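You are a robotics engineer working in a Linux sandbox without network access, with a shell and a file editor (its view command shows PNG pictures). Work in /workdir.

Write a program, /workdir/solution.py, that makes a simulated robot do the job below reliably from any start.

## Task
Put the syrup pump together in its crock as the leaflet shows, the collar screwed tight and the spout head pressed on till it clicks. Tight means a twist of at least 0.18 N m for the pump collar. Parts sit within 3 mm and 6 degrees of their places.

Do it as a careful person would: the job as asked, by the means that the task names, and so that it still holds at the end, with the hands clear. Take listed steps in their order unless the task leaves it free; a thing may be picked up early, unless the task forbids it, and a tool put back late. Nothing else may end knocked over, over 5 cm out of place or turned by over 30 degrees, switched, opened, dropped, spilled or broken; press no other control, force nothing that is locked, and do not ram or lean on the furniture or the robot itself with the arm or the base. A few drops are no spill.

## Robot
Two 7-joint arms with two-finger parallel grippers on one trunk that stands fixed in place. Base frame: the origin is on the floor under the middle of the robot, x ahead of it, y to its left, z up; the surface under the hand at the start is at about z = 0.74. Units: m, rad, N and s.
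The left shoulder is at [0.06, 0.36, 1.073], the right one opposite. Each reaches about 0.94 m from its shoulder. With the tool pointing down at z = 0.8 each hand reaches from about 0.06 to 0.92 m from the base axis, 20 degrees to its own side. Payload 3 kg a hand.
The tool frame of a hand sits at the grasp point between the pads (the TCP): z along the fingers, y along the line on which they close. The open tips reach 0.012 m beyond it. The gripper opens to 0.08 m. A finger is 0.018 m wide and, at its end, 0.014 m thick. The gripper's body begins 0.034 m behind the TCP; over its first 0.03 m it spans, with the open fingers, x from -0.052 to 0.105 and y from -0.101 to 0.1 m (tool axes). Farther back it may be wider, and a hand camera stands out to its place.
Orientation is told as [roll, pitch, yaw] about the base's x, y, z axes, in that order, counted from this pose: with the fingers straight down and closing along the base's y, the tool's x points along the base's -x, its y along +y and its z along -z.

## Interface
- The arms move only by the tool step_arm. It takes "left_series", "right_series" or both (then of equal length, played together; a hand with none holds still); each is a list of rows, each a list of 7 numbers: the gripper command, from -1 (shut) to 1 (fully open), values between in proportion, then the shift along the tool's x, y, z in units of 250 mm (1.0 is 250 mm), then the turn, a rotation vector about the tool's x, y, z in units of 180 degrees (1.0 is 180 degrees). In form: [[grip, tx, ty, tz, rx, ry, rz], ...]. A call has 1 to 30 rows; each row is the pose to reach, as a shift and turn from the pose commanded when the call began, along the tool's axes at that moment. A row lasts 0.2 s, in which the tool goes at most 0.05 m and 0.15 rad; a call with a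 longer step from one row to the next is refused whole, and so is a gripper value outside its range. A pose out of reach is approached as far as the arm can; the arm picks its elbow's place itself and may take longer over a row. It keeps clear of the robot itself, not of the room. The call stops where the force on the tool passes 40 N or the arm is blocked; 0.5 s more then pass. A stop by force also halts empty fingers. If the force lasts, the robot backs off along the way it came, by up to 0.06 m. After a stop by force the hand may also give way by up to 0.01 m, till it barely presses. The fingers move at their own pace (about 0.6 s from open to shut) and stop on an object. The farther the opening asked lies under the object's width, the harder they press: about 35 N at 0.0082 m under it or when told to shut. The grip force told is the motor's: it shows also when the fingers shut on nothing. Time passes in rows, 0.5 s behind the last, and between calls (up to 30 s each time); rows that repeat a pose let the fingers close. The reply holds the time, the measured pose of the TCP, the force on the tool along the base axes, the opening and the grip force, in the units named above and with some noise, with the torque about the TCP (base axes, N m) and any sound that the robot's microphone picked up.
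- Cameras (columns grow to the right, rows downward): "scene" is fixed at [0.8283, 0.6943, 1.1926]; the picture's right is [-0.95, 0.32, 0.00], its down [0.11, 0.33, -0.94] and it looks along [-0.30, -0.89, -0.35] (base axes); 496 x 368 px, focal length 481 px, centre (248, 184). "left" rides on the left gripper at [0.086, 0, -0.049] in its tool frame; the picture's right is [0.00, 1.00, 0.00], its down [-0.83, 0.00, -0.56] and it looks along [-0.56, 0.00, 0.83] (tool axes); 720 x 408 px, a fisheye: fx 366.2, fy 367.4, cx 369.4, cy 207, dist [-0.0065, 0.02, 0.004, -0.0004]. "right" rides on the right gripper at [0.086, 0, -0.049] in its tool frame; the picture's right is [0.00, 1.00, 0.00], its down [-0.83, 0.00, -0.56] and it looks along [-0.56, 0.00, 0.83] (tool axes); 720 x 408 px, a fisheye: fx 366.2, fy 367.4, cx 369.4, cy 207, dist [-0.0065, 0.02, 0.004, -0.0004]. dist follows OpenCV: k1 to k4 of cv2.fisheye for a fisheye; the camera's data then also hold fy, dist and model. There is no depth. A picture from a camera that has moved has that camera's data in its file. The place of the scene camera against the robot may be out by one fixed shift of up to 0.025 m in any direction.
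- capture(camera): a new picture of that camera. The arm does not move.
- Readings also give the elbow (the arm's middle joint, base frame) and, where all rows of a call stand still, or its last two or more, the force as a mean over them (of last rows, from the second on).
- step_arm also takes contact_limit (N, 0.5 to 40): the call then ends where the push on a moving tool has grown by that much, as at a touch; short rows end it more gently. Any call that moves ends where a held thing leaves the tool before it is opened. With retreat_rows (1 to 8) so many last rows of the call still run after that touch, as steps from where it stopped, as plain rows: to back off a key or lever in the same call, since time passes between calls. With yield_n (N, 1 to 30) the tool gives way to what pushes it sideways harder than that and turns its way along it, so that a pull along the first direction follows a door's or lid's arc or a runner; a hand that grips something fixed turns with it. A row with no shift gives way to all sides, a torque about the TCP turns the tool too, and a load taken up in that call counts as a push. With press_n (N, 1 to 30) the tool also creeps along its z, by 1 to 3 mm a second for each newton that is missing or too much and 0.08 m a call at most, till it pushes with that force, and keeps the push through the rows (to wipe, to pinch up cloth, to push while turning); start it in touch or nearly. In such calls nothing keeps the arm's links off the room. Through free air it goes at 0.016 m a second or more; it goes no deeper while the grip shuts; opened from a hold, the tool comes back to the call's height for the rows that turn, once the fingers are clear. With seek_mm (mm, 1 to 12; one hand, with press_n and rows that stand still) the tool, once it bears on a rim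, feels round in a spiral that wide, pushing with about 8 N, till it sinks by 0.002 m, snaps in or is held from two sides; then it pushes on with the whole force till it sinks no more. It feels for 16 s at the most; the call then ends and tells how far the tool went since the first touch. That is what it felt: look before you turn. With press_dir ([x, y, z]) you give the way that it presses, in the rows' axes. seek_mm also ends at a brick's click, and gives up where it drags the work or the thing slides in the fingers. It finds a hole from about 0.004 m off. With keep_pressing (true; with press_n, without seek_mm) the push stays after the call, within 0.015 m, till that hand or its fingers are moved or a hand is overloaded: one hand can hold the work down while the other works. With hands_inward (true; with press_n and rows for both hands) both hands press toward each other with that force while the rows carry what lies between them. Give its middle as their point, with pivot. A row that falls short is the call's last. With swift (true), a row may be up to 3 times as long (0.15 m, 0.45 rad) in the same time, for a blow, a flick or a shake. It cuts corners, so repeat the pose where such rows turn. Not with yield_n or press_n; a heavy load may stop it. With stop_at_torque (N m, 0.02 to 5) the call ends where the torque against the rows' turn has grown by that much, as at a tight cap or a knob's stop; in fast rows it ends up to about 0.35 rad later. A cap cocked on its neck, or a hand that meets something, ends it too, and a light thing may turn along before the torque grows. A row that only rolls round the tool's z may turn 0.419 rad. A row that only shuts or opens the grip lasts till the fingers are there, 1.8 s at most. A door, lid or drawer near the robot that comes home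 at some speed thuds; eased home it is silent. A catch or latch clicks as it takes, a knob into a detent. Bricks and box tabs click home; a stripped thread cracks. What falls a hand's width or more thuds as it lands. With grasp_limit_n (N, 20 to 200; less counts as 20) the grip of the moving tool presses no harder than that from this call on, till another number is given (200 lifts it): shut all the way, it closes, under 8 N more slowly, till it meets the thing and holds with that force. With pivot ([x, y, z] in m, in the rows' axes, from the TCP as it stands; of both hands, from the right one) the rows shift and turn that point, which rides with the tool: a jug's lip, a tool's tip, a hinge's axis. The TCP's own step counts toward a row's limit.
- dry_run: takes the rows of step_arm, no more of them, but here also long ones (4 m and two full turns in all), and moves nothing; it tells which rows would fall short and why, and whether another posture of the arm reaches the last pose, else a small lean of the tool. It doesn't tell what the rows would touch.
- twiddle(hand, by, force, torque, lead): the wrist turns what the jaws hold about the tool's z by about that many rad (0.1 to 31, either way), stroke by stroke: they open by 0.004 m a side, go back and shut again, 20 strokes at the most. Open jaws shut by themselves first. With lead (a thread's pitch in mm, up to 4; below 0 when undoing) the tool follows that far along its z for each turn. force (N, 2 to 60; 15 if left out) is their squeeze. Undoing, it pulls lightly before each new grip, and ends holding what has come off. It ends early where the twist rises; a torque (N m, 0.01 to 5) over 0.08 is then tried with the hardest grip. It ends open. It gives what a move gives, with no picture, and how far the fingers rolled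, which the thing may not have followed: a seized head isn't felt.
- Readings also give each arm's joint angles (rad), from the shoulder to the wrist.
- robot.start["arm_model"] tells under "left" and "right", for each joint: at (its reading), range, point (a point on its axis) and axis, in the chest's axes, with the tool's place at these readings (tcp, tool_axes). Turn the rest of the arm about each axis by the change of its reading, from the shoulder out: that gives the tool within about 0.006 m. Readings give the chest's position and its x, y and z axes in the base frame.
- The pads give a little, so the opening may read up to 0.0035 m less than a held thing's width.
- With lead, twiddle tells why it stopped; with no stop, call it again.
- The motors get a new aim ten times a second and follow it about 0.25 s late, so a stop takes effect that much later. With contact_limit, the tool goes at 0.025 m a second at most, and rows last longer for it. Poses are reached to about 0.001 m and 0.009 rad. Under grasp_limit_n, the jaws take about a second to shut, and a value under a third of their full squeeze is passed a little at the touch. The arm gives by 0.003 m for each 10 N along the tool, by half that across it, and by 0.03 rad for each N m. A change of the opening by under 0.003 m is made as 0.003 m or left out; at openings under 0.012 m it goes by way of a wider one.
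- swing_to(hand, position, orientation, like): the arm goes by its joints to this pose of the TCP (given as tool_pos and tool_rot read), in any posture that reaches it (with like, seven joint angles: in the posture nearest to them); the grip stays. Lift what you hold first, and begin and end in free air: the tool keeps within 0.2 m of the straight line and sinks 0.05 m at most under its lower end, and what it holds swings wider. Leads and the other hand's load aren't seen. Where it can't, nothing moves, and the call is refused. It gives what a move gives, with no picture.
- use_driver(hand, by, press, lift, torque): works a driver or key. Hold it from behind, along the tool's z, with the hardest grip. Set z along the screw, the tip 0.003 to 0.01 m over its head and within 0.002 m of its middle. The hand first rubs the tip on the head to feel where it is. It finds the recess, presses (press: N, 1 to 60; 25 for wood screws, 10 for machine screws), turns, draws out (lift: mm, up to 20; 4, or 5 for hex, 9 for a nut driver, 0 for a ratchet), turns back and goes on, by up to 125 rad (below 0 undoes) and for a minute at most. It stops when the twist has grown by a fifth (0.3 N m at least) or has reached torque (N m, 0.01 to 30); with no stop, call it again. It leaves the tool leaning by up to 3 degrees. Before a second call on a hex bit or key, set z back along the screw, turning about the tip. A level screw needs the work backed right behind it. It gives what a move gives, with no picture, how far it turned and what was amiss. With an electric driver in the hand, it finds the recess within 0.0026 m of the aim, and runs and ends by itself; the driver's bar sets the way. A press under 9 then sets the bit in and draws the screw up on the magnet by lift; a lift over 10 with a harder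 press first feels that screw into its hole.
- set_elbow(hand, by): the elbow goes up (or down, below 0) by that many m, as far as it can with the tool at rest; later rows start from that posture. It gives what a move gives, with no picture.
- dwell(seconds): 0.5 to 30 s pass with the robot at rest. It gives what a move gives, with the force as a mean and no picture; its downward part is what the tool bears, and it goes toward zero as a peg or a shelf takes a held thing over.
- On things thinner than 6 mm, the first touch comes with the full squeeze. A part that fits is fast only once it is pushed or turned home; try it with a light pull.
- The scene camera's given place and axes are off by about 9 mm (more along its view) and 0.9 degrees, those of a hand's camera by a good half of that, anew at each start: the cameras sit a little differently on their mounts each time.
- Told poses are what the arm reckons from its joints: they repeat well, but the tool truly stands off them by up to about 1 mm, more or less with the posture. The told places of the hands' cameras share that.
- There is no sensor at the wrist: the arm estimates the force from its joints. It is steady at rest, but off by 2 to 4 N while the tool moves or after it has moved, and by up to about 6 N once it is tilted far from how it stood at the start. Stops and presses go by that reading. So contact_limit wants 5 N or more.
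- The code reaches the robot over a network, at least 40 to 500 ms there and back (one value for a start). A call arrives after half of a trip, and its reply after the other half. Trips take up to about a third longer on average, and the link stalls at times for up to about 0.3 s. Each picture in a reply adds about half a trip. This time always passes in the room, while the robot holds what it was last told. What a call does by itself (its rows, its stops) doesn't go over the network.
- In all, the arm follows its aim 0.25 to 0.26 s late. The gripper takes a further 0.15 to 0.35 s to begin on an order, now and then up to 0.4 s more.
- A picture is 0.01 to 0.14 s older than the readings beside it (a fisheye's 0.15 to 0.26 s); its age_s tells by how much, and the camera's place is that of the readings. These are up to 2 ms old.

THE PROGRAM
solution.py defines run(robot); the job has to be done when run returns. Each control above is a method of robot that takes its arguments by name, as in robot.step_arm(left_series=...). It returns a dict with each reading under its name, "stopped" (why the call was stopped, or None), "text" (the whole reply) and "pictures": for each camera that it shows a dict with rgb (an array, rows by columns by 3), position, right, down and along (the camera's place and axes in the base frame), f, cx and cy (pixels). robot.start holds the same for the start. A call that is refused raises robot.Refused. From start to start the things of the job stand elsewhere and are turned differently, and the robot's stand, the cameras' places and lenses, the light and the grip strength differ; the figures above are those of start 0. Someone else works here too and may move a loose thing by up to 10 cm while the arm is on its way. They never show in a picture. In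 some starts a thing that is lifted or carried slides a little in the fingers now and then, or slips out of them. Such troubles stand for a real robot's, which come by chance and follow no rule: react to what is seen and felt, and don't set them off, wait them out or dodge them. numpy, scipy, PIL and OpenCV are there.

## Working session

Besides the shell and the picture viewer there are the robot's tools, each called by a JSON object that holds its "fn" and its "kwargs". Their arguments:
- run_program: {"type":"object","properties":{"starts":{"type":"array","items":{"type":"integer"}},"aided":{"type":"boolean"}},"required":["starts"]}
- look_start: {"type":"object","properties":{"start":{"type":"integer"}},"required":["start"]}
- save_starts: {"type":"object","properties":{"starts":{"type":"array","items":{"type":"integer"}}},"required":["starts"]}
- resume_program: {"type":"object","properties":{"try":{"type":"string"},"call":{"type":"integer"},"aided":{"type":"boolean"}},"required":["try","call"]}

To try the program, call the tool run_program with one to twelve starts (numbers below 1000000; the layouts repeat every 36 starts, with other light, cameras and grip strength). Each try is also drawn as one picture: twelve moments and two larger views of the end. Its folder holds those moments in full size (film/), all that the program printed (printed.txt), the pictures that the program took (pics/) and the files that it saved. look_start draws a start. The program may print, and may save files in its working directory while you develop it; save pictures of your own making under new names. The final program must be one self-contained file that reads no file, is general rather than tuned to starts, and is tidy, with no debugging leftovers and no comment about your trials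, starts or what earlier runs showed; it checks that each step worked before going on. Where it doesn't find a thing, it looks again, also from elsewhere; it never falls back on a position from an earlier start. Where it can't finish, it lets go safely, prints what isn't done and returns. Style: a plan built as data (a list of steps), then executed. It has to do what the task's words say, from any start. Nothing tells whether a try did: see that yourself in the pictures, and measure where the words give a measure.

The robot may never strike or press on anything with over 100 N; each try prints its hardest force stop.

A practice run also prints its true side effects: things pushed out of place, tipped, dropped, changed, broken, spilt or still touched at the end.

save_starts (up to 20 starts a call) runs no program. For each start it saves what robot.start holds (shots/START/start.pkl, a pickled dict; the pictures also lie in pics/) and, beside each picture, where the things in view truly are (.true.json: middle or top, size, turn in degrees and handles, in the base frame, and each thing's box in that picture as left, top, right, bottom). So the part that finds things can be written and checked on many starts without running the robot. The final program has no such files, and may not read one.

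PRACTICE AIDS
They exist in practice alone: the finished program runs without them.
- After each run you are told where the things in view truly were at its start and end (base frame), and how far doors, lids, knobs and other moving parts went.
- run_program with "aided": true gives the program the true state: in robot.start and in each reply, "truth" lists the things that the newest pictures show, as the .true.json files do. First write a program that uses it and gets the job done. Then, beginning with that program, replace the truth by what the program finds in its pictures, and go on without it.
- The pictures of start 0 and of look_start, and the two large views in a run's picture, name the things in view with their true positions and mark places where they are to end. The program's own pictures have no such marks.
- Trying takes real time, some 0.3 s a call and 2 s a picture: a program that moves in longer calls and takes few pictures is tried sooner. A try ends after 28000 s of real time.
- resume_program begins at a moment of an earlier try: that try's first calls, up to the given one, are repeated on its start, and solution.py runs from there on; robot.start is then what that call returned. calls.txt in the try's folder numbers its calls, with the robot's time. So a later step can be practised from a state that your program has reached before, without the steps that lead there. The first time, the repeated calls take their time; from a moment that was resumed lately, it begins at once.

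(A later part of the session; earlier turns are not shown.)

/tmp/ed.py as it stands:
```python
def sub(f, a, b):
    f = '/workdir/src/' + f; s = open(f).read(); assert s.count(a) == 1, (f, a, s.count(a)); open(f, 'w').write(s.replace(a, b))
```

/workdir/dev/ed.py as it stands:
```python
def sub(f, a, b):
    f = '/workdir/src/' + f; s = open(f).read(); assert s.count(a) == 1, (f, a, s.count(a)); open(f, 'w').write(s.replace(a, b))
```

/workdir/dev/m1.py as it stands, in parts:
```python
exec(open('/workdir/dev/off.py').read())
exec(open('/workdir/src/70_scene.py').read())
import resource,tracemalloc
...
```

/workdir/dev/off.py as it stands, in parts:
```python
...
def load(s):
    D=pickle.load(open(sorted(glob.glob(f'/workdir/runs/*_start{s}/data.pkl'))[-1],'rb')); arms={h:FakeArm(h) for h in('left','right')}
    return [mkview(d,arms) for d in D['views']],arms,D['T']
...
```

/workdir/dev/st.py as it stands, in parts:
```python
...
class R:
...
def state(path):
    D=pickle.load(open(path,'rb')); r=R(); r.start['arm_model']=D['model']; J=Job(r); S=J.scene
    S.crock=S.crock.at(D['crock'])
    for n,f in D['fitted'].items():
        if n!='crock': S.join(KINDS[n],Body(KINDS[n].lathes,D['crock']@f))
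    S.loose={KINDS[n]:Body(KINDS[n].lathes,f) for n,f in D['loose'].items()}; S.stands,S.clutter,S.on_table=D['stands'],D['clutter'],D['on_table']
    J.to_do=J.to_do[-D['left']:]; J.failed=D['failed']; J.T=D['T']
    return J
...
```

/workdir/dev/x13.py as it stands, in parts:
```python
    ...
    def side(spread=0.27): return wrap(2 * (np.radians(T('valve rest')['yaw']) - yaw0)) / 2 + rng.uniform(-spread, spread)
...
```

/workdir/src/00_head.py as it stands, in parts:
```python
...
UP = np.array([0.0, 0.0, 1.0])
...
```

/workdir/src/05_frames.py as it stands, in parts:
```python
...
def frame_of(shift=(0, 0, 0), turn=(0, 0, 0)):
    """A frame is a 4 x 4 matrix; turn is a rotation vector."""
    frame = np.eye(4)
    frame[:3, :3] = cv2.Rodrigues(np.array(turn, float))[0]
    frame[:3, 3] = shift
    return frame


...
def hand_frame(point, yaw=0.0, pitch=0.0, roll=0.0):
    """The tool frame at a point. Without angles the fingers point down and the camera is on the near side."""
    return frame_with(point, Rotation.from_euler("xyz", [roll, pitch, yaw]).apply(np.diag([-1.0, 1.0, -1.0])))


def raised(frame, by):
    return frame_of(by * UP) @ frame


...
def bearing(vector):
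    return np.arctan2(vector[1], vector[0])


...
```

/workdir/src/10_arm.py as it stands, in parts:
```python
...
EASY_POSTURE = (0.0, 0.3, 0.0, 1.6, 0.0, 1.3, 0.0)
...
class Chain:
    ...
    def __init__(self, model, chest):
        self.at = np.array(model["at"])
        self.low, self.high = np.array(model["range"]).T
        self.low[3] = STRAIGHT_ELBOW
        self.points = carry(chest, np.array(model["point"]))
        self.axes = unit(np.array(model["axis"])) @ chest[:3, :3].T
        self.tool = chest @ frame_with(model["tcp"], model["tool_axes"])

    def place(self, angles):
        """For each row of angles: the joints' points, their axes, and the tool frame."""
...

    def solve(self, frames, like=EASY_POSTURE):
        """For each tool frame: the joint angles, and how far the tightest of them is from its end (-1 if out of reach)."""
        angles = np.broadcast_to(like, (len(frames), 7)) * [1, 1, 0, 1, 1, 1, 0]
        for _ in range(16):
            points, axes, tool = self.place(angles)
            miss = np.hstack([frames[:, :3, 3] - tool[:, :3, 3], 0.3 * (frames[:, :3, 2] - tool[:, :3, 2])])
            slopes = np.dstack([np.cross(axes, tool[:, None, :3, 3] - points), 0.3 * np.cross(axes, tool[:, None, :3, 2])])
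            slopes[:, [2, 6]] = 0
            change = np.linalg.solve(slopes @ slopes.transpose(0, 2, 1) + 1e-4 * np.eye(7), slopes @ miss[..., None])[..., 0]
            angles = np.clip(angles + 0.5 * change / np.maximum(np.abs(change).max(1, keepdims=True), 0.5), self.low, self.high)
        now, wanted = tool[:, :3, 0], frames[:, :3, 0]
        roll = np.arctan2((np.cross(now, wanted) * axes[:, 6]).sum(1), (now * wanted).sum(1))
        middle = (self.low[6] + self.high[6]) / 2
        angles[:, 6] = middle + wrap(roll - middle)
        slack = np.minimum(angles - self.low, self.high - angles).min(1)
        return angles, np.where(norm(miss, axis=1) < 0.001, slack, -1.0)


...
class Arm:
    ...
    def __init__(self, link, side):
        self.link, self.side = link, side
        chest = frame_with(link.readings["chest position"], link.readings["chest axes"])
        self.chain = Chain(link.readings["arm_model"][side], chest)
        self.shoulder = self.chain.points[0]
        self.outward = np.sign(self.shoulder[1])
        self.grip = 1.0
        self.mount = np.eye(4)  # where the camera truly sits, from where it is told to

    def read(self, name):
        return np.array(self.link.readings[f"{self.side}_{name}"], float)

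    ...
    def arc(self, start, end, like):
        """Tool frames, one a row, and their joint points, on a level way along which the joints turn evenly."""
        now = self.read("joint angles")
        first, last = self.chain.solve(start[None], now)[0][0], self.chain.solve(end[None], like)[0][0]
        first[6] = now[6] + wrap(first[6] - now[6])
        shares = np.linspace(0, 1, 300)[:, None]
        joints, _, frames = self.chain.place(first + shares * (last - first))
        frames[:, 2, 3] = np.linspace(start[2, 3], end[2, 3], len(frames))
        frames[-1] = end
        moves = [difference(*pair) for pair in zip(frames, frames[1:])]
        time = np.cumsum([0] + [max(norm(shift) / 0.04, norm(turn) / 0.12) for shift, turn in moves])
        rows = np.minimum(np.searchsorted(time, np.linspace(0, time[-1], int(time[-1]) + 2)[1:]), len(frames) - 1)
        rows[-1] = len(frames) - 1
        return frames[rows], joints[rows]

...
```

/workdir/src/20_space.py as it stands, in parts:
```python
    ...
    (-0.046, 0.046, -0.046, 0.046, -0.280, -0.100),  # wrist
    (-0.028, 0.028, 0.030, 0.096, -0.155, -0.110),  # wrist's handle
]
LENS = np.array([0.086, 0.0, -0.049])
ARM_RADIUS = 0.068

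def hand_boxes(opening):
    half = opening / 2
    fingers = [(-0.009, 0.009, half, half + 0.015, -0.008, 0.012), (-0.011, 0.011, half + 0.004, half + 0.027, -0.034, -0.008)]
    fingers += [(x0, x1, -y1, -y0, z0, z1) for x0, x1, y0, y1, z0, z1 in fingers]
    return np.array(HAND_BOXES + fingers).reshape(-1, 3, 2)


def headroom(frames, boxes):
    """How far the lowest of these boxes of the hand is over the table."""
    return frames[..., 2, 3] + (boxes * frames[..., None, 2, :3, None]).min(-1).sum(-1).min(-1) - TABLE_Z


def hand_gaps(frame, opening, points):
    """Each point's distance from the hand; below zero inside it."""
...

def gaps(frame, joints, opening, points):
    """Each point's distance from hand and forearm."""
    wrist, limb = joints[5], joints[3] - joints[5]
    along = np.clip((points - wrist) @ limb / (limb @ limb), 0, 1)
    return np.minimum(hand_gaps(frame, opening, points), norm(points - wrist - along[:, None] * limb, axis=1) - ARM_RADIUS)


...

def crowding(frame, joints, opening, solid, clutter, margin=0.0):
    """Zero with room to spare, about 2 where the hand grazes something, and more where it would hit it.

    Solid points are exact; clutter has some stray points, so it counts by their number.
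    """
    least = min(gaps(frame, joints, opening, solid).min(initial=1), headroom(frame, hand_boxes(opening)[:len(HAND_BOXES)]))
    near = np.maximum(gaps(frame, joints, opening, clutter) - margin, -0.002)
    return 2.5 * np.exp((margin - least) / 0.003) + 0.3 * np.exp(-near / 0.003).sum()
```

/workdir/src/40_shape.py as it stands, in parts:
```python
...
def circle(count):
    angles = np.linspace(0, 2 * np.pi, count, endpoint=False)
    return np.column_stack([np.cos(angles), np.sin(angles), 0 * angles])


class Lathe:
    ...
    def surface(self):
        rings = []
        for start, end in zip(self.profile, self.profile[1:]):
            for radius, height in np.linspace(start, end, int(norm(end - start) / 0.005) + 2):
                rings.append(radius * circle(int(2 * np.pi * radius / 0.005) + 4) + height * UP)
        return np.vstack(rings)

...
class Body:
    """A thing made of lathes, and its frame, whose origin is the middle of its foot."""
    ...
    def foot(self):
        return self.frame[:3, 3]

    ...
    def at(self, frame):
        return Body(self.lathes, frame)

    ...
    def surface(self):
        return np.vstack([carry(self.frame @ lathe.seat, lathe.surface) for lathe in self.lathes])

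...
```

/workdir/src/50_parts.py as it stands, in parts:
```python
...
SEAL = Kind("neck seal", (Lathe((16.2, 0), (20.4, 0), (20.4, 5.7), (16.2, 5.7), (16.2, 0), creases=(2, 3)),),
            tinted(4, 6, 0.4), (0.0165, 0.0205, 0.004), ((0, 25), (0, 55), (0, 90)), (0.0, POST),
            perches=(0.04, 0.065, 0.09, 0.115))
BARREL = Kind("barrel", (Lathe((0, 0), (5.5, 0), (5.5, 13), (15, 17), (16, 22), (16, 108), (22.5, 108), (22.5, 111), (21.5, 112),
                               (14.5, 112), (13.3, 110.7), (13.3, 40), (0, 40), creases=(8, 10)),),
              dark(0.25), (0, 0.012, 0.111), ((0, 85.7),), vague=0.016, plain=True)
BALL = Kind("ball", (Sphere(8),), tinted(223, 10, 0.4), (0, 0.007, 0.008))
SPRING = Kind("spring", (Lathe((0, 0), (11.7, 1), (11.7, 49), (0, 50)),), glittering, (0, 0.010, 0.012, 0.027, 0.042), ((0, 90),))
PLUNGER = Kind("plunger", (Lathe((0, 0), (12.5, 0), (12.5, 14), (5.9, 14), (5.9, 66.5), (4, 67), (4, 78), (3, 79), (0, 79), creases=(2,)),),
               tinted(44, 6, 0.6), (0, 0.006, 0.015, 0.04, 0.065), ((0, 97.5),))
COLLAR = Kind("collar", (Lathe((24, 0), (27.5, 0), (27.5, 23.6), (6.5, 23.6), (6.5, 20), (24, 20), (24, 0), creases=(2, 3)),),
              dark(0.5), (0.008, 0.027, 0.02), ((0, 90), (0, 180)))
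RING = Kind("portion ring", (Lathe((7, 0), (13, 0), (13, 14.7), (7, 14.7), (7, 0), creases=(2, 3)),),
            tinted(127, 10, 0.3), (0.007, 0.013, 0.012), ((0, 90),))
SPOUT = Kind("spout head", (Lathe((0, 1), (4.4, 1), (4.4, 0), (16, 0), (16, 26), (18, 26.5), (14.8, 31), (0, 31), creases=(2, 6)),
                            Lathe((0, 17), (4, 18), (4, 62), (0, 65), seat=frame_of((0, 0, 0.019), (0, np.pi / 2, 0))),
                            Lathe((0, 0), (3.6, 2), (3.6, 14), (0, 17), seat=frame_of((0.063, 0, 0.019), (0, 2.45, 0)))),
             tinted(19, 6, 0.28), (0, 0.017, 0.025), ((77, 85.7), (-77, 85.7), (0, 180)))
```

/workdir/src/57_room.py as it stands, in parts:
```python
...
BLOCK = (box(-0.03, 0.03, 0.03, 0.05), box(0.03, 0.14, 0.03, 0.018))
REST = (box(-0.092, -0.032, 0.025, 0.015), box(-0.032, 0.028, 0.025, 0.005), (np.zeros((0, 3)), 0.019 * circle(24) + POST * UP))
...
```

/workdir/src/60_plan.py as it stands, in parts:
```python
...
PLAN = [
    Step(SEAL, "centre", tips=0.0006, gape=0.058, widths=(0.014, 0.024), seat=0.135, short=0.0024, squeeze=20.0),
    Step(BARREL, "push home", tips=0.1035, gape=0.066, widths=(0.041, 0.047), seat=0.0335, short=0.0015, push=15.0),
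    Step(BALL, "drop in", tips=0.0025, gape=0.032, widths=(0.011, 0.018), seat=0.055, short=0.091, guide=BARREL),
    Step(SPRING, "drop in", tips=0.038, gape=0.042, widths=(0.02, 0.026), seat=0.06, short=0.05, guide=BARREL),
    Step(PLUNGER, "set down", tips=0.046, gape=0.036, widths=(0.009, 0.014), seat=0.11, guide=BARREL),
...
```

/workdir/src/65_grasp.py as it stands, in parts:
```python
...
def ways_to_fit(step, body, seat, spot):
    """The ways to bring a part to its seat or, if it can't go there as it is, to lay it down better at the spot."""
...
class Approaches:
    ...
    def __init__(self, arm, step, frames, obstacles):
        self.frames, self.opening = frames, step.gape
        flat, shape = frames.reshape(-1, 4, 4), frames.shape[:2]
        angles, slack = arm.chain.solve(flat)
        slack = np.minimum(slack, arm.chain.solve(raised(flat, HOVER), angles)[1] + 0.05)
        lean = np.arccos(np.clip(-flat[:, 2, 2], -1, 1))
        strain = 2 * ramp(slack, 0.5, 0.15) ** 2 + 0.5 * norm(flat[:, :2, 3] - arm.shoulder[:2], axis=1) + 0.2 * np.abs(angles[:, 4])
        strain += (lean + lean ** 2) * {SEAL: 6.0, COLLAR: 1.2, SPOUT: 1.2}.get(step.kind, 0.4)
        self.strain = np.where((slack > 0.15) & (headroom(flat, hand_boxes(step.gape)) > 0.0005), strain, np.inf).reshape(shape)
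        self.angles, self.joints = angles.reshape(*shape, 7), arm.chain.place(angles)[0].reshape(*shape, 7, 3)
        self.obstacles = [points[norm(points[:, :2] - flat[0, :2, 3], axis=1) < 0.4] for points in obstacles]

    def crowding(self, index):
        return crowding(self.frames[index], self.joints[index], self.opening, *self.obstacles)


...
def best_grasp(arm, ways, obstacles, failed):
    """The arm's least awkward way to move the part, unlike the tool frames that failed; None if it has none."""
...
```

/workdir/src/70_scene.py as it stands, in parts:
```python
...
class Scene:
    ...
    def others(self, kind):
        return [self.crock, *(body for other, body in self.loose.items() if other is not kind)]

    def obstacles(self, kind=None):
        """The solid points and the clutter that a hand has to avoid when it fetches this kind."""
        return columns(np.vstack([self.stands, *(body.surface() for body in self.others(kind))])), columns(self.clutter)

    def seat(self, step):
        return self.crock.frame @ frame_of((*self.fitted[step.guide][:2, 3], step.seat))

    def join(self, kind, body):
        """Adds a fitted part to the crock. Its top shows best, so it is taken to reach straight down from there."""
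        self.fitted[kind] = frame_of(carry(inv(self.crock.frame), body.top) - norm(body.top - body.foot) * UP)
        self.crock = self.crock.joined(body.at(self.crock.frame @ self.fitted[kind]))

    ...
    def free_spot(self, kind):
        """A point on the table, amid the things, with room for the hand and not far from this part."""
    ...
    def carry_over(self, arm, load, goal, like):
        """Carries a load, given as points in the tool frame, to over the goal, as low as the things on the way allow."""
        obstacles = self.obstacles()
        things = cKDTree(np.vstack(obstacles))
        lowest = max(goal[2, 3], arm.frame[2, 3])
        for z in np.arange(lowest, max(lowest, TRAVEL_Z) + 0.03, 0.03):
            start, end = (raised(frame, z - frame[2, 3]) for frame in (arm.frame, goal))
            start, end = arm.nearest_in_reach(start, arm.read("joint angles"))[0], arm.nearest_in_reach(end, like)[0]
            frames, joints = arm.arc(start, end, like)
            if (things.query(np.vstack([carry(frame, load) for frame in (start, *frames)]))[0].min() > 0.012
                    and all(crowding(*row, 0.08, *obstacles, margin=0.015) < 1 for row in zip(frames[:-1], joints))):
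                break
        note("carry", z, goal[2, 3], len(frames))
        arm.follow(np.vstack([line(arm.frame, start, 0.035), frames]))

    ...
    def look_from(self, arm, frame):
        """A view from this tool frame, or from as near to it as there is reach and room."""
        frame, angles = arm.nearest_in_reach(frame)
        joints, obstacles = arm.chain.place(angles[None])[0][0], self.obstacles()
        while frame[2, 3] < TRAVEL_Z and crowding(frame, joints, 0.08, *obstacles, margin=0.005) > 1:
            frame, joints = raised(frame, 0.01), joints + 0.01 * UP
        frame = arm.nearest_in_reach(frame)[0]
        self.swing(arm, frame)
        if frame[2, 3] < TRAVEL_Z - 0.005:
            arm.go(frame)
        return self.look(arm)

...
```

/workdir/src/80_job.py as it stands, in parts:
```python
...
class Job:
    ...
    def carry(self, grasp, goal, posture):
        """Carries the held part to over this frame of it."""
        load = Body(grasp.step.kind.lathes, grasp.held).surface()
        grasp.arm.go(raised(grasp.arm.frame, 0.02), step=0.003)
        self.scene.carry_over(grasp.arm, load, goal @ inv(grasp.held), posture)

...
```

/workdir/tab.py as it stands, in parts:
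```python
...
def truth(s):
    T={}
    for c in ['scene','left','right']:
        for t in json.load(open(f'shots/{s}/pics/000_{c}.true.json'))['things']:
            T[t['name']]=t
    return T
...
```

View /workdir/pics/a.png

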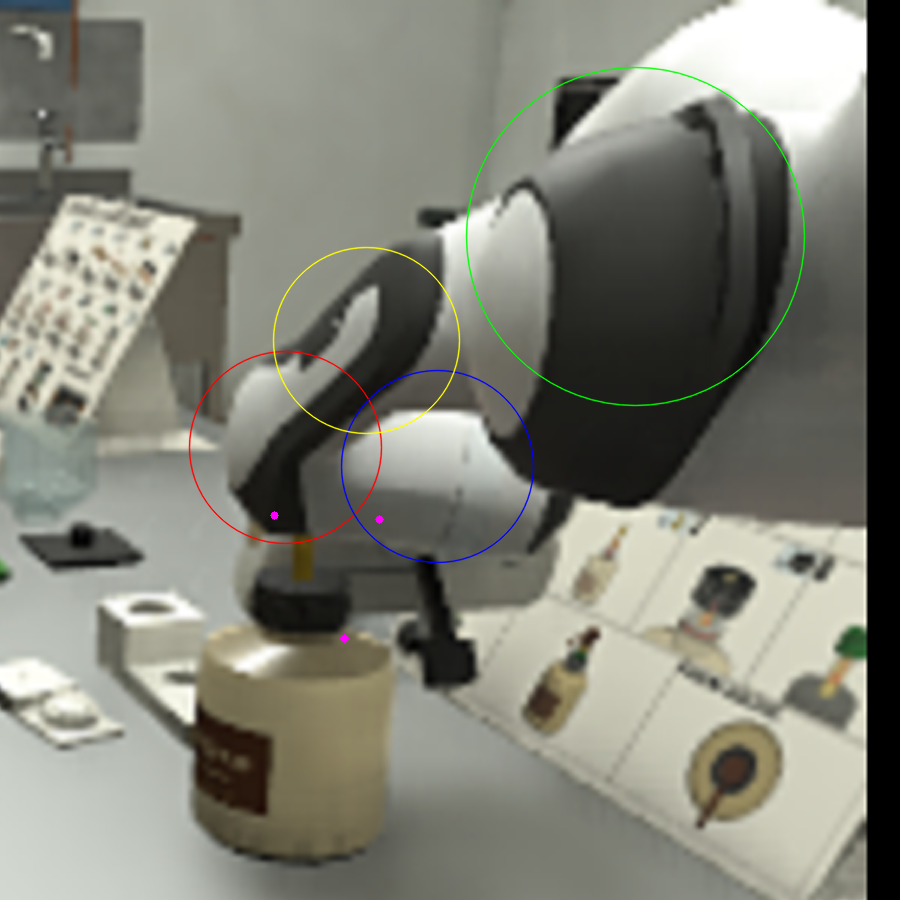

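```bash
cd /workdir && cp -r src src_bak3 && cat > /tmp/e.py <<'E'
exec(open('dev/ed.py').read())
sub('10_arm.py','''    def solve(self, frames, like=EASY_POSTURE):''','''    def forearm(self, angles):
        """For each row of angles: the corners of the forearm's middle line, which bends sideways round the wrist."""
        points, axes, _ = self.place(angles)
        wrist = points[:, 5]
        knuckle = points[:, 6] + axes[:, 6] * ((wrist - points[:, 6]) * axes[:, 6]).sum(1, keepdims=True)
        return np.stack([knuckle, wrist, wrist + 0.076 * axes[:, 5], wrist - 0.25 * axes[:, 4], points[:, 3]], 1)

    def solve(self, frames, like=EASY_POSTURE):''')
sub('10_arm.py','''"""Tool frames, one a row, and their joint points, on a level way along which the joints turn evenly."""''','''"""Tool frames, one a row, and their forearms, on a level way along which the joints turn evenly."""''')
sub('10_arm.py','''        shares = np.linspace(0, 1, 300)[:, None]
        joints, _, frames = self.chain.place(first + shares * (last - first))
''','''        angles = np.linspace(first, last, 300)
        frames = self.chain.place(angles)[2]
''')
sub('10_arm.py','return frames[rows], joints[rows]','return frames[rows], self.chain.forearm(angles[rows])')
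sub('20_space.py','ARM_RADIUS = 0.068','ARM_RADIUS = 0.054')
sub('20_space.py','''def gaps(frame, joints, opening, points):
    """Each point's distance from hand and forearm."""
    wrist, limb = joints[5], joints[3] - joints[5]
    along = np.clip((points - wrist) @ limb / (limb @ limb), 0, 1)
    return np.minimum(hand_gaps(frame, opening, points), norm(points - wrist - along[:, None] * limb, axis=1) - ARM_RADIUS)
''','''def gaps(frame, forearm, opening, points):
    """Each point's distance from hand and forearm."""
    result = hand_gaps(frame, opening, points)
    high = points[:, 2] > forearm[:, 2].min() - ARM_RADIUS - 0.03
    limbs, offsets = np.diff(forearm, axis=0), points[high, None] - forearm[:-1]
    along = np.clip((offsets * limbs).sum(2) / (limbs ** 2).sum(1), 0, 1)
    result[high] = np.minimum(result[high], norm(offsets - along[..., None] * limbs, axis=2).min(1) - ARM_RADIUS)
    return result
''')
sub('20_space.py','def crowding(frame, joints, opening','def crowding(frame, forearm, opening')
sub('20_space.py','gaps(frame, joints, opening, solid)','gaps(frame, forearm, opening, solid)')
sub('20_space.py','gaps(frame, joints, opening, clutter)','gaps(frame, forearm, opening, clutter)')
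sub('65_grasp.py','self.angles, self.joints = angles.reshape(*shape, 7), arm.chain.place(angles)[0].reshape(*shape, 7, 3)','self.angles, self.forearms = angles.reshape(*shape, 7), arm.chain.forearm(angles).reshape(*shape, -1, 3)')
sub('65_grasp.py','self.joints[index]','self.forearms[index]')
sub('70_scene.py','frames, joints = arm.arc','frames, forearms = arm.arc')
sub('70_scene.py','zip(frames[:-1], joints)','zip(frames[:-1], forearms)')
sub('70_scene.py','joints, obstacles = arm.chain.place(angles[None])[0][0], self.obstacles()','forearm, obstacles = arm.chain.forearm(angles[None])[0], self.obstacles()')
sub('70_scene.py','crowding(frame, joints, 0.08','crowding(frame, forearm, 0.08')
sub('70_scene.py','frame, joints = raised(frame, 0.01), joints + 0.01 * UP','frame, forearm = raised(frame, 0.01), forearm + 0.01 * UP')
E
python3 /tmp/e.py; cat tab.py | head -20; cat > dev/t24.py <<'E'
exec(open('/workdir/dev/st.py').read())
sys.path.insert(0,'/workdir')
from tab import truth
J=state('/workdir/runs/063_start28/state_655.pkl'); S=J.scene
print(S.arms[0].chain.low,S.arms[0].chain.high); print(S.arms[0].chain.forearm(np.array([[0.449, 1.264, 0.03, 0.845, 0.101, 0.618, -0.269]])))
t=J.T['syrup pump leaflet']; F=frame_of((*t['centre'][:2],.74),np.radians(t['yaw'])*UP); P=carry(inv(F),S.clutter)
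for z in np.arange(0,.28,.03):
    m=(abs(P[:,2]-z)<.008)&(abs(P[:,0])<.22)&(abs(P[:,1])<.12)
    if m.any(): print(round(z,2),np.percentile(P[m,1],[10,50,90]),m.sum())
for s in range(36):
    T=truth(s); print(s,[n for n in ('drying block','valve rest','syrup pump leaflet','neck seal','pump barrel','valve ball','pump spring','pump plunger','portion ring','pump collar','spout head') if n not in T],end='; ')
t=J.T.get('drying block'); print(t, J.T['valve rest'])
E
python3 dev/t24.py
```

```text
import json,pickle,numpy as np
def truth(s):
    T={}
    for c in ['scene','left','right']:
        for t in json.load(open(f'shots/{s}/pics/000_{c}.true.json'))['things']:
            T[t['name']]=t
    return T
if __name__=='__main__':
  names=set()
  for s in range(36):
    T=truth(s); names|=set(T)
  for n in sorted(names):
    print('==',n)
    for s in range(36):
        t=truth(s).get(n)
        if t: print(s,t['centre'],t['size'],t['yaw'],t['tilt'],t['foot_top_z'],{k:v for k,v in t.items() if k not in('name','centre','size','yaw','tilt','foot_top_z','box')} or '')
[-2.8623 -1.7279 -2.8623  0.45   -2.8623 -0.576  -3.6477] [2.8623 1.7279 2.8623 3.0369 2.8623 3.1241 2.0769]
[[[ 0.7604  0.0203  0.9988]
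  [ 0.6847  0.0485  0.9639]
  [ 0.7145  0.1178  0.9551]
  [ 0.8756 -0.0498  0.8358]
  [ 0.3527  0.2162  1.0898]]]
0.03 [-0.0866 -0.0812 -0.0751] 314
0.06 [-0.0694 -0.0656 -0.0596] 275
0.09 [-0.0514 -0.0477 -0.0422] 419
0.12 [-0.0343 -0.0289 -0.0239] 441
0.15 [-0.0159 -0.011  -0.0051] 779
0.18 [-0.0035  0.0027  0.0098] 453
0.21 [0.0068 0.0159 0.0279] 87
0 ['drying block', 'syrup pump leaflet']; 1 []; 2 []; 3 ['drying block']; 4 []; 5 []; 6 []; 7 []; 8 ['drying block']; 9 []; 10 []; 11 []; 12 ['drying block']; 13 ['drying block']; 14 []; 15 []; 16 []; 17 ['syrup pump leaflet']; 18 ['drying block']; 19 ['drying block']; 20 []; 21 []; 22 []; 23 ['drying block']; 24 []; 25 ['syrup pump leaflet']; 26 []; 27 []; 28 ['drying block', 'syrup pump leaflet']; 29 []; 30 ['drying block']; 31 ['drying block']; 32 []; 33 []; 34 ['drying block']; 35 ['syrup pump leaflet']; {'name': 'drying block', 'centre': [0.831, 0.166, 0.765], 'size': [0.17, 0.06, 0.05], 'yaw': -135.0, 'tilt': 0, 'foot_top_z': [0.74, 0.79]} {'name': 'valve rest', 'centre': [0.764, 0.236, 0.75], 'size': [0.12, 0.05, 0.021], 'yaw': -124.0, 'tilt': 0, 'foot_top_z': [0.74, 0.761]}
```

```bash
cd /workdir && python3 -c "
import cv2,numpy as np
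a=[cv2.imread('runs/063_start28/film/'+n) for n in ('03_214s.png','05_634s.png','09_1893s.png','07_1085s.png')]
a=[cv2.resize(x[:300,100:560],None,fx=1.3,fy=1.3) for x in a]
cv2.imwrite('pics/a.png',np.vstack([np.hstack(a[:2]),np.hstack(a[2:])]))"; grep -E '^\[[0-9]+\|(21[2-6]|63[2-6]|189[0-5]|108[3-7])\.' runs/063_start28/trace.txt | cut -c1-110
```

```text
[128|212.6] step_arm 1  l [0.7433, 0.2095, 0.8034] [0.0, 0.0, -1.831] [-0.9, 2.2, -0.4] 0.0579 0.0 Mz -0.09   
[129|213.5] step_arm 1  l [0.7433, 0.2094, 0.8034] [0.0, 0.0, -1.831] [-0.9, 2.1, -0.2] 0.0579 0.0 Mz -0.1   T
[344|632.9] step_arm 1  l [0.728, 0.3369, 0.8247] [0.0, -0.002, -0.791] [-0.9, 1.6, 0.6] 0.0422 0.1 Mz -0.03  
[345|633.8] step_arm 1  l [0.7287, 0.3372, 0.8248] [0.002, 0.004, -0.782] [-0.3, 1.5, -0.5] 0.0422 0.0 Mz -0.0
[346|634.6] step_arm 1  l [0.7289, 0.337, 0.8253] [0.002, 0.003, -0.783] [-0.5, 0.8, -0.7] 0.0422 0.0 Mz -0.04
[605|1084.7] step_arm 16  l [0.673, 0.0353, 0.9417] [0.0, -0.001, -0.988] [-2.0, 1.3, 0.9] 0.0755 0.0 Mz 0.04 
[608|1087.3] step_arm 2  l [0.673, 0.0353, 0.942] [0.0, -0.001, -0.988] [-2.0, 1.3, 0.8] 0.0755 0.1 Mz 0.06   
[986|1892.1] step_arm 22  l [0.7857, 0.0431, 0.8899] [-0.002, 0.002, -0.911] [-1.4, 1.2, 0.4] 0.0762 0.1 Mz 0.
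[989|1895.6] step_arm 7  l [0.7495, 0.0596, 1.0993] [0.0, 0.0, -0.911] [-1.2, 1.4, -0.4] 0.0762 0.0 Mz -0.19  
```

View /workdir/pics/a.png

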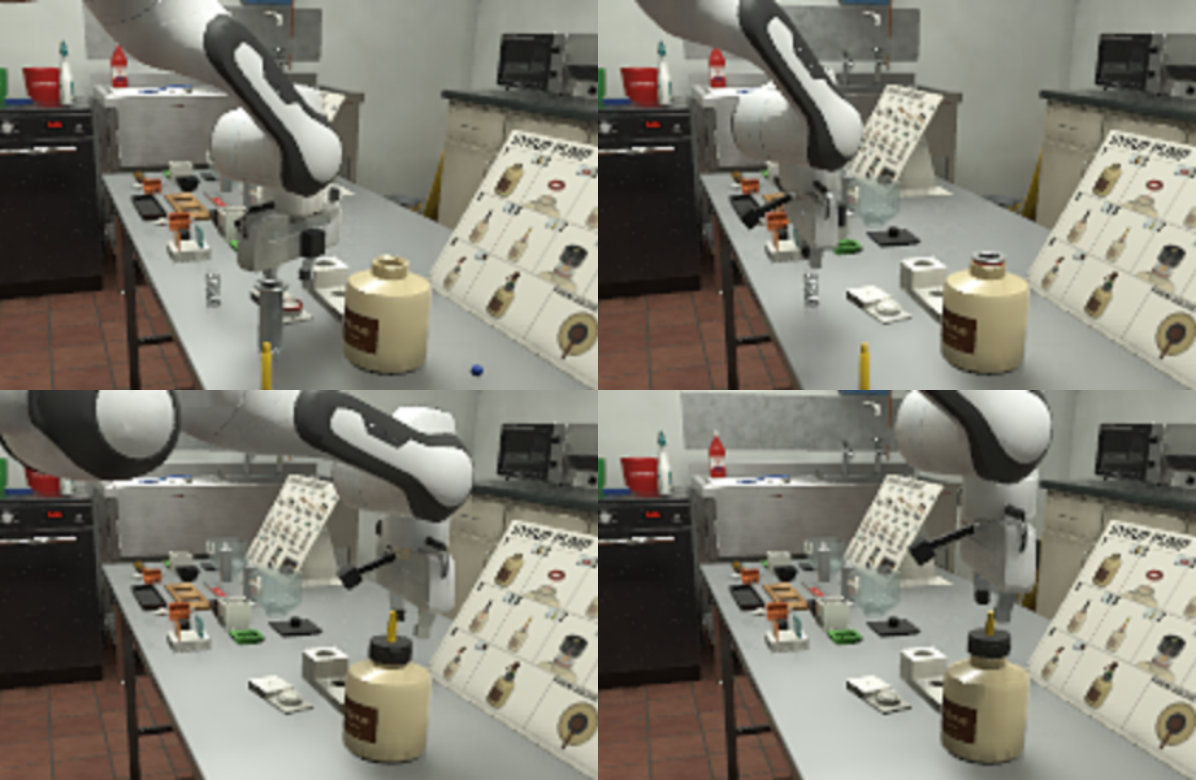

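```bash
cd /workdir && cat > /tmp/e.py <<'E'
exec(open('dev/ed.py').read())
sub('10_arm.py','''        return np.stack([knuckle, wrist, wrist + 0.076 * axes[:, 5], wrist - 0.25 * axes[:, 4], points[:, 3]], 1)''','''        bend, root = wrist - 0.076 * self.outward * axes[:, 5], wrist + 0.25 * self.outward * axes[:, 4]
        return np.stack([knuckle, wrist, bend, root, points[:, 3]], 1)''')
sub('10_arm.py','''which bends sideways round the wrist."""''','''which bends round the wrist's inner side."""''')
sub('10_arm.py','''        self.tool = chest @''','''        self.outward = np.sign(self.points[0, 1])
        self.tool = chest @''')
sub('10_arm.py','''        self.shoulder = self.chain.points[0]
        self.outward = np.sign(self.shoulder[1])
''','''        self.shoulder, self.outward = self.chain.points[0], self.chain.outward
''')
sub('20_space.py','(-0.028, 0.028, 0.030, 0.096, -0.155, -0.110),  # wrist\'s handle','(-0.028, 0.028, -0.096, 0.096, -0.155, -0.110),  # its handle, on either side')
E
python3 /tmp/e.py; cat > dev/census.py <<'E'
exec(open('/workdir/dev/st.py').read())
sys.path.insert(0,'/workdir'); import os; os.chdir('/workdir')
from tab import truth
KN={'neck seal':SEAL,'pump barrel':BARREL,'valve ball':BALL,'pump spring':SPRING,'pump plunger':PLUNGER,'portion ring':RING,'pump collar':COLLAR,'spout head':SPOUT}
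def alltruth(s):
    T={}
    for f in sorted(glob.glob(f'/workdir/runs/*_start{s}/state_*.pkl'),key=lambda f:-int(f.split('_')[-1][:-4])):
        try: T.update(pickle.load(open(f,'rb'))['T'])
        except Exception: pass
    T.update(truth(s)); return T
def scene_of(s):
    T=alltruth(s); r=R(); r.start=pickle.load(open(f'/workdir/shots/{s}/start.pkl','rb')); J=Job(r); S=J.scene
    fr=lambda t,d=0,z=.74: frame_of((*t['centre'][:2],z),np.radians(t['yaw']+d)*UP)
    S.crock=S.crock.at(fr(T['syrup crock'],-90))
    for n,k in KN.items():
        F=fr(T[n],-90,.756 if k is SEAL else .74)
        S.loose[k]=Body(k.lathes,F@frame_of((-0.028*(k is SPOUT),0,0)))
    c=np.array(T['syrup crock']['centre'])
    b=T.get('drying block',dict(centre=c+[.159,.131,0],yaw=-135)); st=[carry(fr(b)@frame_of((-0.055,0,0)),top) for _,top in BLOCK]
    st+=[carry(frame_of(S.loose[SEAL].foot*[1,1,0]+.74*UP,np.radians(T['valve rest']['yaw'])*UP),top) for _,top in REST]
    S.stands=np.vstack(st)
    if 'syrup pump leaflet' in T:
        x,z=np.meshgrid(np.arange(-.21,.211,.012),np.arange(0.004,.265,.012)); S.clutter=carry(fr(T['syrup pump leaflet']),np.c_[x.ravel(),-0.097+0.56*z.ravel(),z.ravel()])
    S.on_table=np.vstack([b.surface() for b in S.others(None)])
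    return J
def advance(J):
    S=J.scene; step=J.to_do[0]; b=S.loose.pop(step.kind)
    if step.finish!='drop in': S.join(step.kind,b.at(S.seat(step)))
    J.to_do=J.to_do[1:]
def describe(g,obst,step):
    T=g.start@inv(g.held); fa=g.arm.chain.forearm(g.taking_posture[None])[0]
    return f"{step.kind.name} {g.step.finish} {g.arm.side[0]} cost {g.cost:.1f} lean {np.degrees(np.arccos(min(1,-T[2,2]))):.0f} gaps {[round(float(gaps(T,fa,g.step.gape,P).min(initial=1))*1e3,1) for P in obst]}"
def plan(J):
    S=J.scene; step=J.to_do[0]; kind=step.kind; spot,obst=S.free_spot(kind),S.obstacles(kind)
    G=[best_grasp(arm,w,obst,[]) for w in ways_to_fit(step,S.loose[kind],S.seat(step),spot) for arm in S.arms]
    return min(filter(None,G),key=lambda g:g.cost,default=None),obst
if __name__=='__main__':
  for s in map(int,sys.argv[1:]):
    J=scene_of(s); out=[]
    while J.to_do:
        step=J.to_do[0]; g,obst=plan(J)
        if not g or g.cost>3 or (g.step.finish=='lay aside' and step.kind is not SEAL): out.append(describe(g,obst,step) if g else step.kind.name+' NONE')
        advance(J)
    print(s,' | '.join(out),flush=True)
E
export OMP_NUM_THREADS=1 OPENBLAS_NUM_THREADS=1; time ( python3 dev/census.py $(seq 0 17) > /tmp/c1 & python3 dev/census.py $(seq 18 35) > /tmp/c2; wait ); cat /tmp/c1 /tmp/c2
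```

```text
0 
1 
2 
3 
4 
5 
6 
7 
8 
9 
10 ball drop in l cost 9.9 lean 23 gaps [-2.9, 173.4]
11 
12 
13 spring drop in l cost 3.3 lean 40 gaps [7.5, 254.5]
14 
15 
16 
17 
18 
19 ball drop in r cost 4.6 lean 29 gaps [3.7, 35.2]
20 
21 
22 ball drop in r cost 7.4 lean 34 gaps [1.6, -7.0]
23 
24 
25 
26 
27 
28 portion ring set down l cost 67.2 lean 52 gaps [-9.7, 58.6]
29 
30 
31 
32 neck seal lay aside l cost 6.2 lean 11 gaps [4.1, 317.3]
33 
34 
35 
real	4m56.636s
user	9m2.078s
sys	0m7.243s
```

```bash
cd /workdir && cat > dev/t25.py <<'E'
exec(open('/workdir/dev/census.py').read().replace("if __name__=='__main__'","if 0"))
def draw(S,g,c):
    sc=1500; im=np.full((600,600,3),255,'u1')
    px=lambda P: np.c_[300-(P[:,1]-c[1])*sc,250-(P[:,0]-c[0])*sc].astype(np.int32)
    for P in (S.clutter,S.stands,*[b.surface() for b in S.others(None)]):
        if not len(P): continue
        P=P[np.argsort(P[:,2])]; col=cv2.applyColorMap(np.clip((P[:,2]-.74)/.2*255,0,255).astype('u1')[:,None],cv2.COLORMAP_JET)[:,0]
        for p,k in zip(px(P),col): cv2.circle(im,tuple(map(int,p)),2,tuple(map(int,k)),-1)
    T=g.start@inv(g.held)
    for b in hand_boxes(g.step.gape):
        P=carry(T,np.stack(np.meshgrid(*b),-1).reshape(-1,3)); cv2.polylines(im,[cv2.convexHull(px(P))],True,(0,0,0))
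    cv2.polylines(im,[px(g.arm.chain.forearm(g.taking_posture[None])[0])],False,(255,0,255),2)
    return im
def which(g,obst):
    T=g.start@inv(g.held); out=[]
    for P in obst:
        d=hand_gaps(T,g.step.gape,P)
        out.append((round(d.min()*1e3,1),np.round(carry(inv(T),P[d.argmin()])*1e3).tolist(),P[d.argmin()].round(3).tolist()))
    return out
if __name__=='__main__':
  ims=[]
  for s,kind,when in ((10,BALL,2),(22,BALL,2),(19,BALL,2),(28,RING,6),(28,RING,0),(28,RING,4)):
    J=scene_of(s); S=J.scene
    for _ in range(when): advance(J)
    J.to_do=[st for st in PLAN if st.kind is kind]
    g,obst=plan(J); print(s,when,S.loose[kind].foot,describe(g,obst,J.to_do[0]),g.taking_posture.round(2),which(g,obst)); ims.append(draw(S,g,S.loose[kind].foot))
  cv2.imwrite('/workdir/pics/a.png',np.vstack([np.hstack(ims[:3]),np.hstack(ims[3:])]))
E
OMP_NUM_THREADS=1 python3 dev/t25.py
```

```text
10 2 [0.868 0.153 0.74 ] ball drop in l cost 9.9 lean 23 gaps [-2.9, 173.4] [ 0.3   1.42  0.    0.64 -0.42  0.9   1.21] [(np.float64(-2.9), [74.0, 8.0, -67.0], [0.79, 0.101, 0.79]), (np.float64(1000.0), [431.0, -235.0, -168.0], [0.652, -0.319, 0.744])]
22 2 [ 0.853 -0.007  0.74 ] ball drop in r cost 7.4 lean 34 gaps [1.6, -7.0] [ 0.4   1.45  0.    0.68  0.57  0.56 -0.94] [(np.float64(1.6), [-10.0, 60.0, -32.0], [0.799, 0.021, 0.79]), (np.float64(-7.0), [8.0, -96.0, -91.0], [0.895, -0.111, 0.828])]
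19 2 [ 0.844 -0.005  0.74 ] ball drop in r cost 4.6 lean 29 gaps [3.7, 35.2] [ 0.39  1.46  0.    0.61  0.44  0.69 -0.88] [(np.float64(10.9), [7.0, 53.0, -5.0], [0.795, 0.018, 0.758]), (np.float64(35.2), [43.0, -127.0, -104.0], [0.902, -0.148, 0.828])]
28 6 [0.822 0.027 0.74 ] portion ring set down l cost 67.2 lean 52 gaps [-9.7, 58.6] [0.29 1.38 0.   0.78 1.12 0.93 1.27] [(np.float64(-9.7), [6.0, 93.0, -51.0], [0.725, 0.053, 0.794]), (np.float64(58.6), [23.0, -132.0, 12.0], [0.956, 0.018, 0.768])]
28 0 [0.822 0.027 0.74 ] portion ring set down l cost 1.9 lean 17 gaps [3.9, 75.9] [ 0.4   1.3   0.    0.87  0.18  0.71 -0.53] [(np.float64(3.9), [29.0, -90.0, -106.0], [0.716, 0.007, 0.85]), (np.float64(75.9), [-80.0, 42.0, 38.0], [0.913, -0.007, 0.744])]
28 4 [0.822 0.027 0.74 ] portion ring set down l cost 3.2 lean 11 gaps [4.1, 40.2] [ 0.41  1.4   0.    0.64  0.03  0.9  -3.29] [(np.float64(16.4), [-62.0, 51.0, -100.0], [0.727, 0.024, 0.842]), (np.float64(40.2), [127.0, 25.0, -23.0], [0.912, -0.056, 0.804])]
```

View /workdir/pics/a.png

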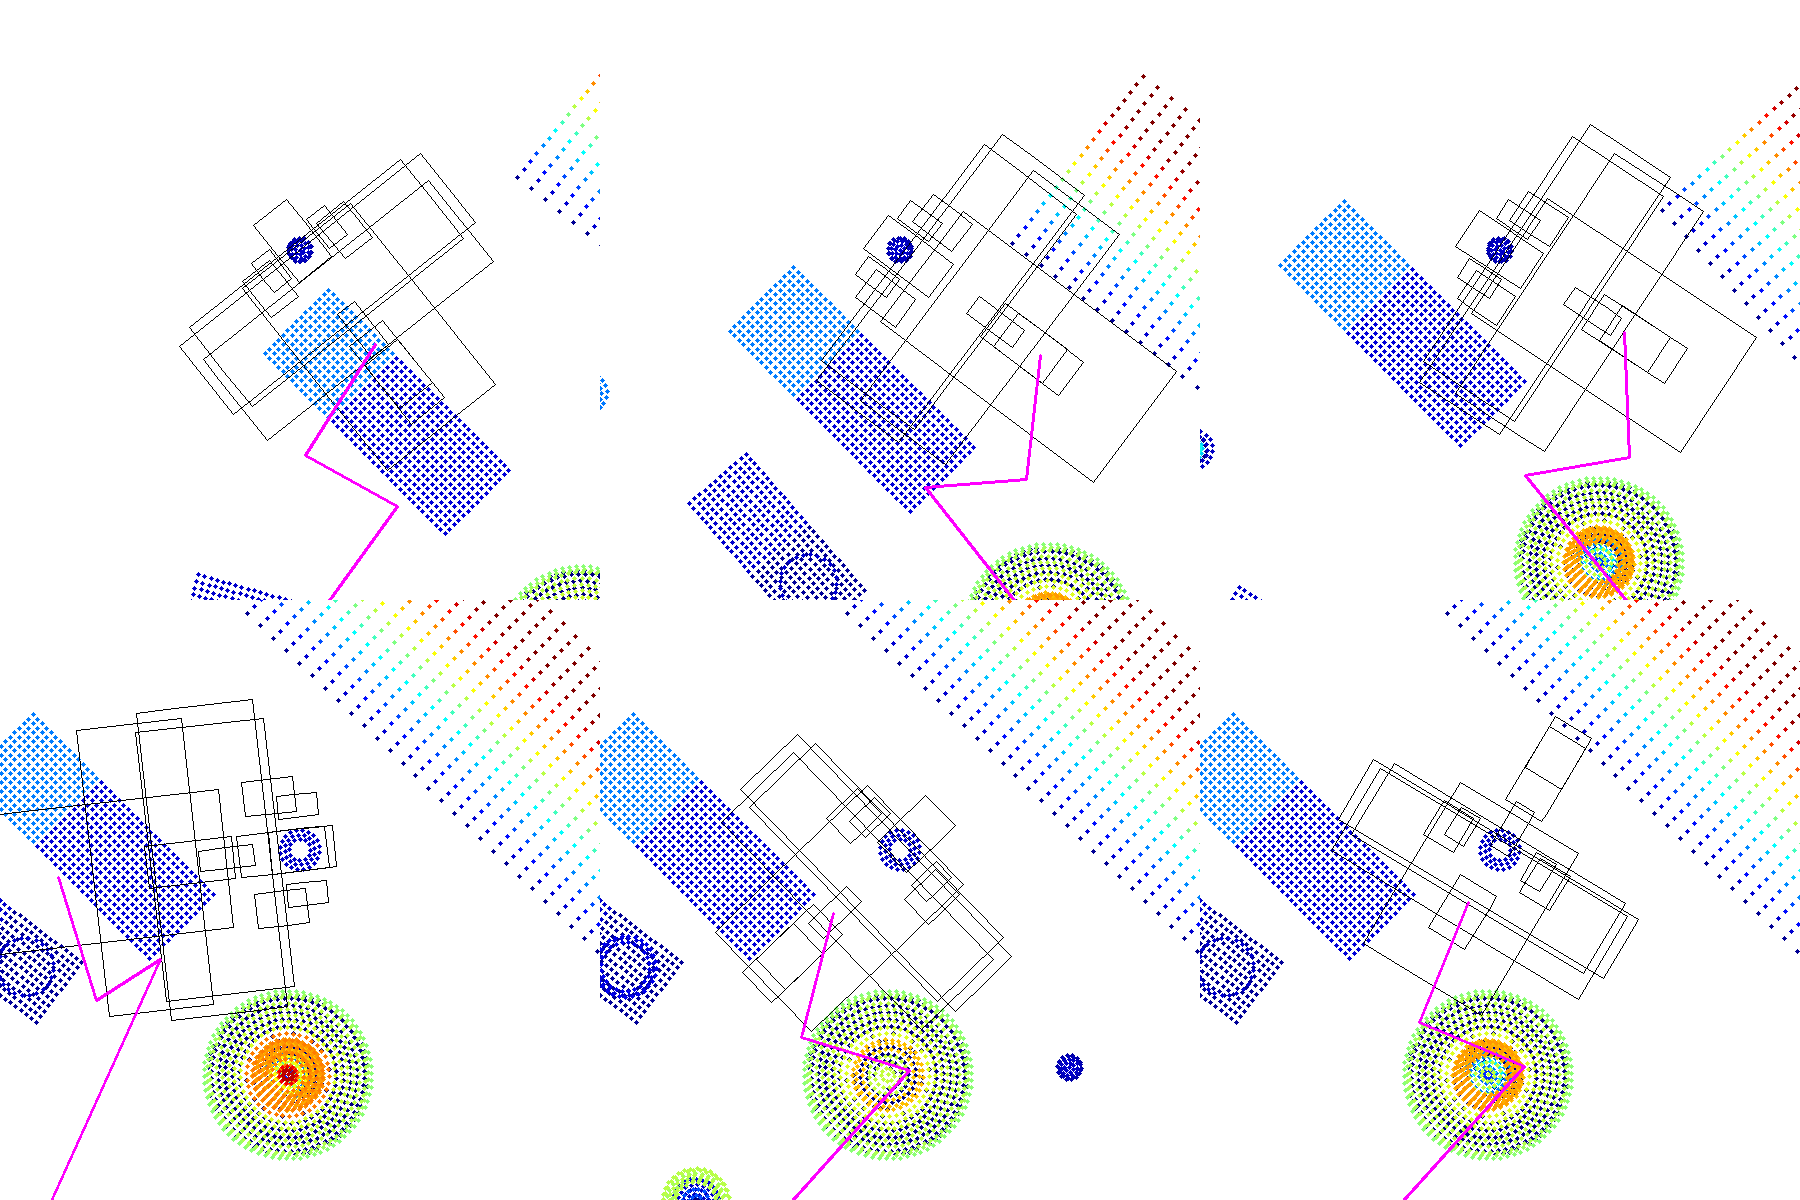

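```bash
cd /workdir && cat > dev/t26.py <<'E'
exec(open('/workdir/dev/t25.py').read().replace("if __name__=='__main__':\n  ims","if 0:\n  ims"))
from itertools import product
for s in (10,22):
    J=scene_of(s); S=J.scene; advance(J); advance(J); b=S.loose[BALL]; obst=[P[norm(P[:,:2]-b.foot[:2],axis=1)<.3] for P in S.obstacles(BALL)]; P=np.vstack(obst)
    for gape,rolls,deep in ((0.032,(0,),0.0037),(0.026,(0,),0.0025),(0.026,(-.1,.1),0.0025),(0.024,(-.17,.17),0.002)):
      res=[]
      for arm in S.arms:
        F=np.array([hand_frame(b.middle,y,p,r)@frame_of((0.003*np.sign(p),0,deep-0.012)) for y,p,r in product(np.arange(0,6.28,.06),np.arange(-.9,1.1,.05),rolls)])
        hr=headroom(F,hand_boxes(gape)); F=F[hr>-0.0005]; hr=hr[hr>-0.0005]
        if not len(F): continue
        q,sl=arm.chain.solve(F); ok=sl>0.1; fa=arm.chain.forearm(q[ok])
        for f,a,h,qq in zip(F[ok],fa,hr[ok],q[ok]): res.append((gaps(f,a,gape,P).min(),arm.side,np.degrees(np.arccos(-f[2,2])),np.degrees(bearing(f[:3,2])),f[2,0],h,qq[3]))
      res.sort(reverse=True); print(s,gape,rolls,[f'{r[0]*1e3:.1f} {r[1][0]} lean {r[2]:.0f} dir {r[3]:.0f} cam {r[4]:.1f} hr {r[5]*1e3:.1f} q4 {r[6]:.2f}' for r in res[:3]],flush=True)
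E
OMP_NUM_THREADS=1 python3 dev/t26.py
```

```text
10 0.032 (0,) ['-3.2 l lean 23 dir 38 cam -0.4 hr 2.3 q4 0.66', '-3.7 l lean 23 dir 34 cam -0.4 hr 2.3 q4 0.73', '-4.0 l lean 14 dir -20 cam -0.2 hr 2.9 q4 0.75']
10 0.026 (0,) ['-2.9 l lean 14 dir -9 cam -0.2 hr 4.1 q4 0.76', '-3.1 l lean 23 dir 34 cam -0.4 hr 3.4 q4 0.74', '-3.1 l lean 23 dir 38 cam -0.4 hr 3.4 q4 0.67']
10 0.026 (-0.1, 0.1) ['0.1 l lean 13 dir -36 cam -0.2 hr 1.6 q4 0.56', '-0.1 l lean 13 dir -33 cam -0.2 hr 1.6 q4 0.60', '-0.4 l lean 13 dir -29 cam -0.2 hr 1.6 q4 0.63']
10 0.024 (-0.17, 0.17) ['5.0 l lean 11 dir -15 cam -0.1 hr 0.9 q4 0.56', '4.9 l lean 11 dir -12 cam -0.1 hr 0.9 q4 0.57', '3.4 l lean 11 dir -8 cam -0.1 hr 0.9 q4 0.57']
22 0.032 (0,) ['-2.5 r lean 29 dir 48 cam -0.5 hr 1.9 q4 0.56', '-2.5 r lean 32 dir 55 cam -0.5 hr 1.7 q4 0.57', '-4.1 l lean 29 dir -23 cam -0.5 hr 1.9 q4 0.59']
22 0.026 (0,) ['-2.5 r lean 29 dir 48 cam -0.5 hr 2.9 q4 0.60', '-2.5 r lean 32 dir 55 cam -0.5 hr 2.7 q4 0.60', '-3.4 l lean 29 dir -23 cam -0.5 hr 2.9 q4 0.62']
22 0.026 (-0.1, 0.1) ['3.9 r lean 32 dir 54 cam -0.5 hr 0.4 q4 0.64', '1.8 r lean 35 dir 59 cam -0.6 hr 0.3 q4 0.65', '1.6 r lean 32 dir 51 cam -0.5 hr 0.4 q4 0.70']
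22 0.024 (-0.17, 0.17) ['1.5 r lean 27 dir 47 cam -0.4 hr -0.5 q4 0.56', '0.8 r lean 25 dir 26 cam 0.4 hr -0.4 q4 0.57', '0.7 r lean 25 dir 18 cam -0.4 hr -0.4 q4 0.55']
```

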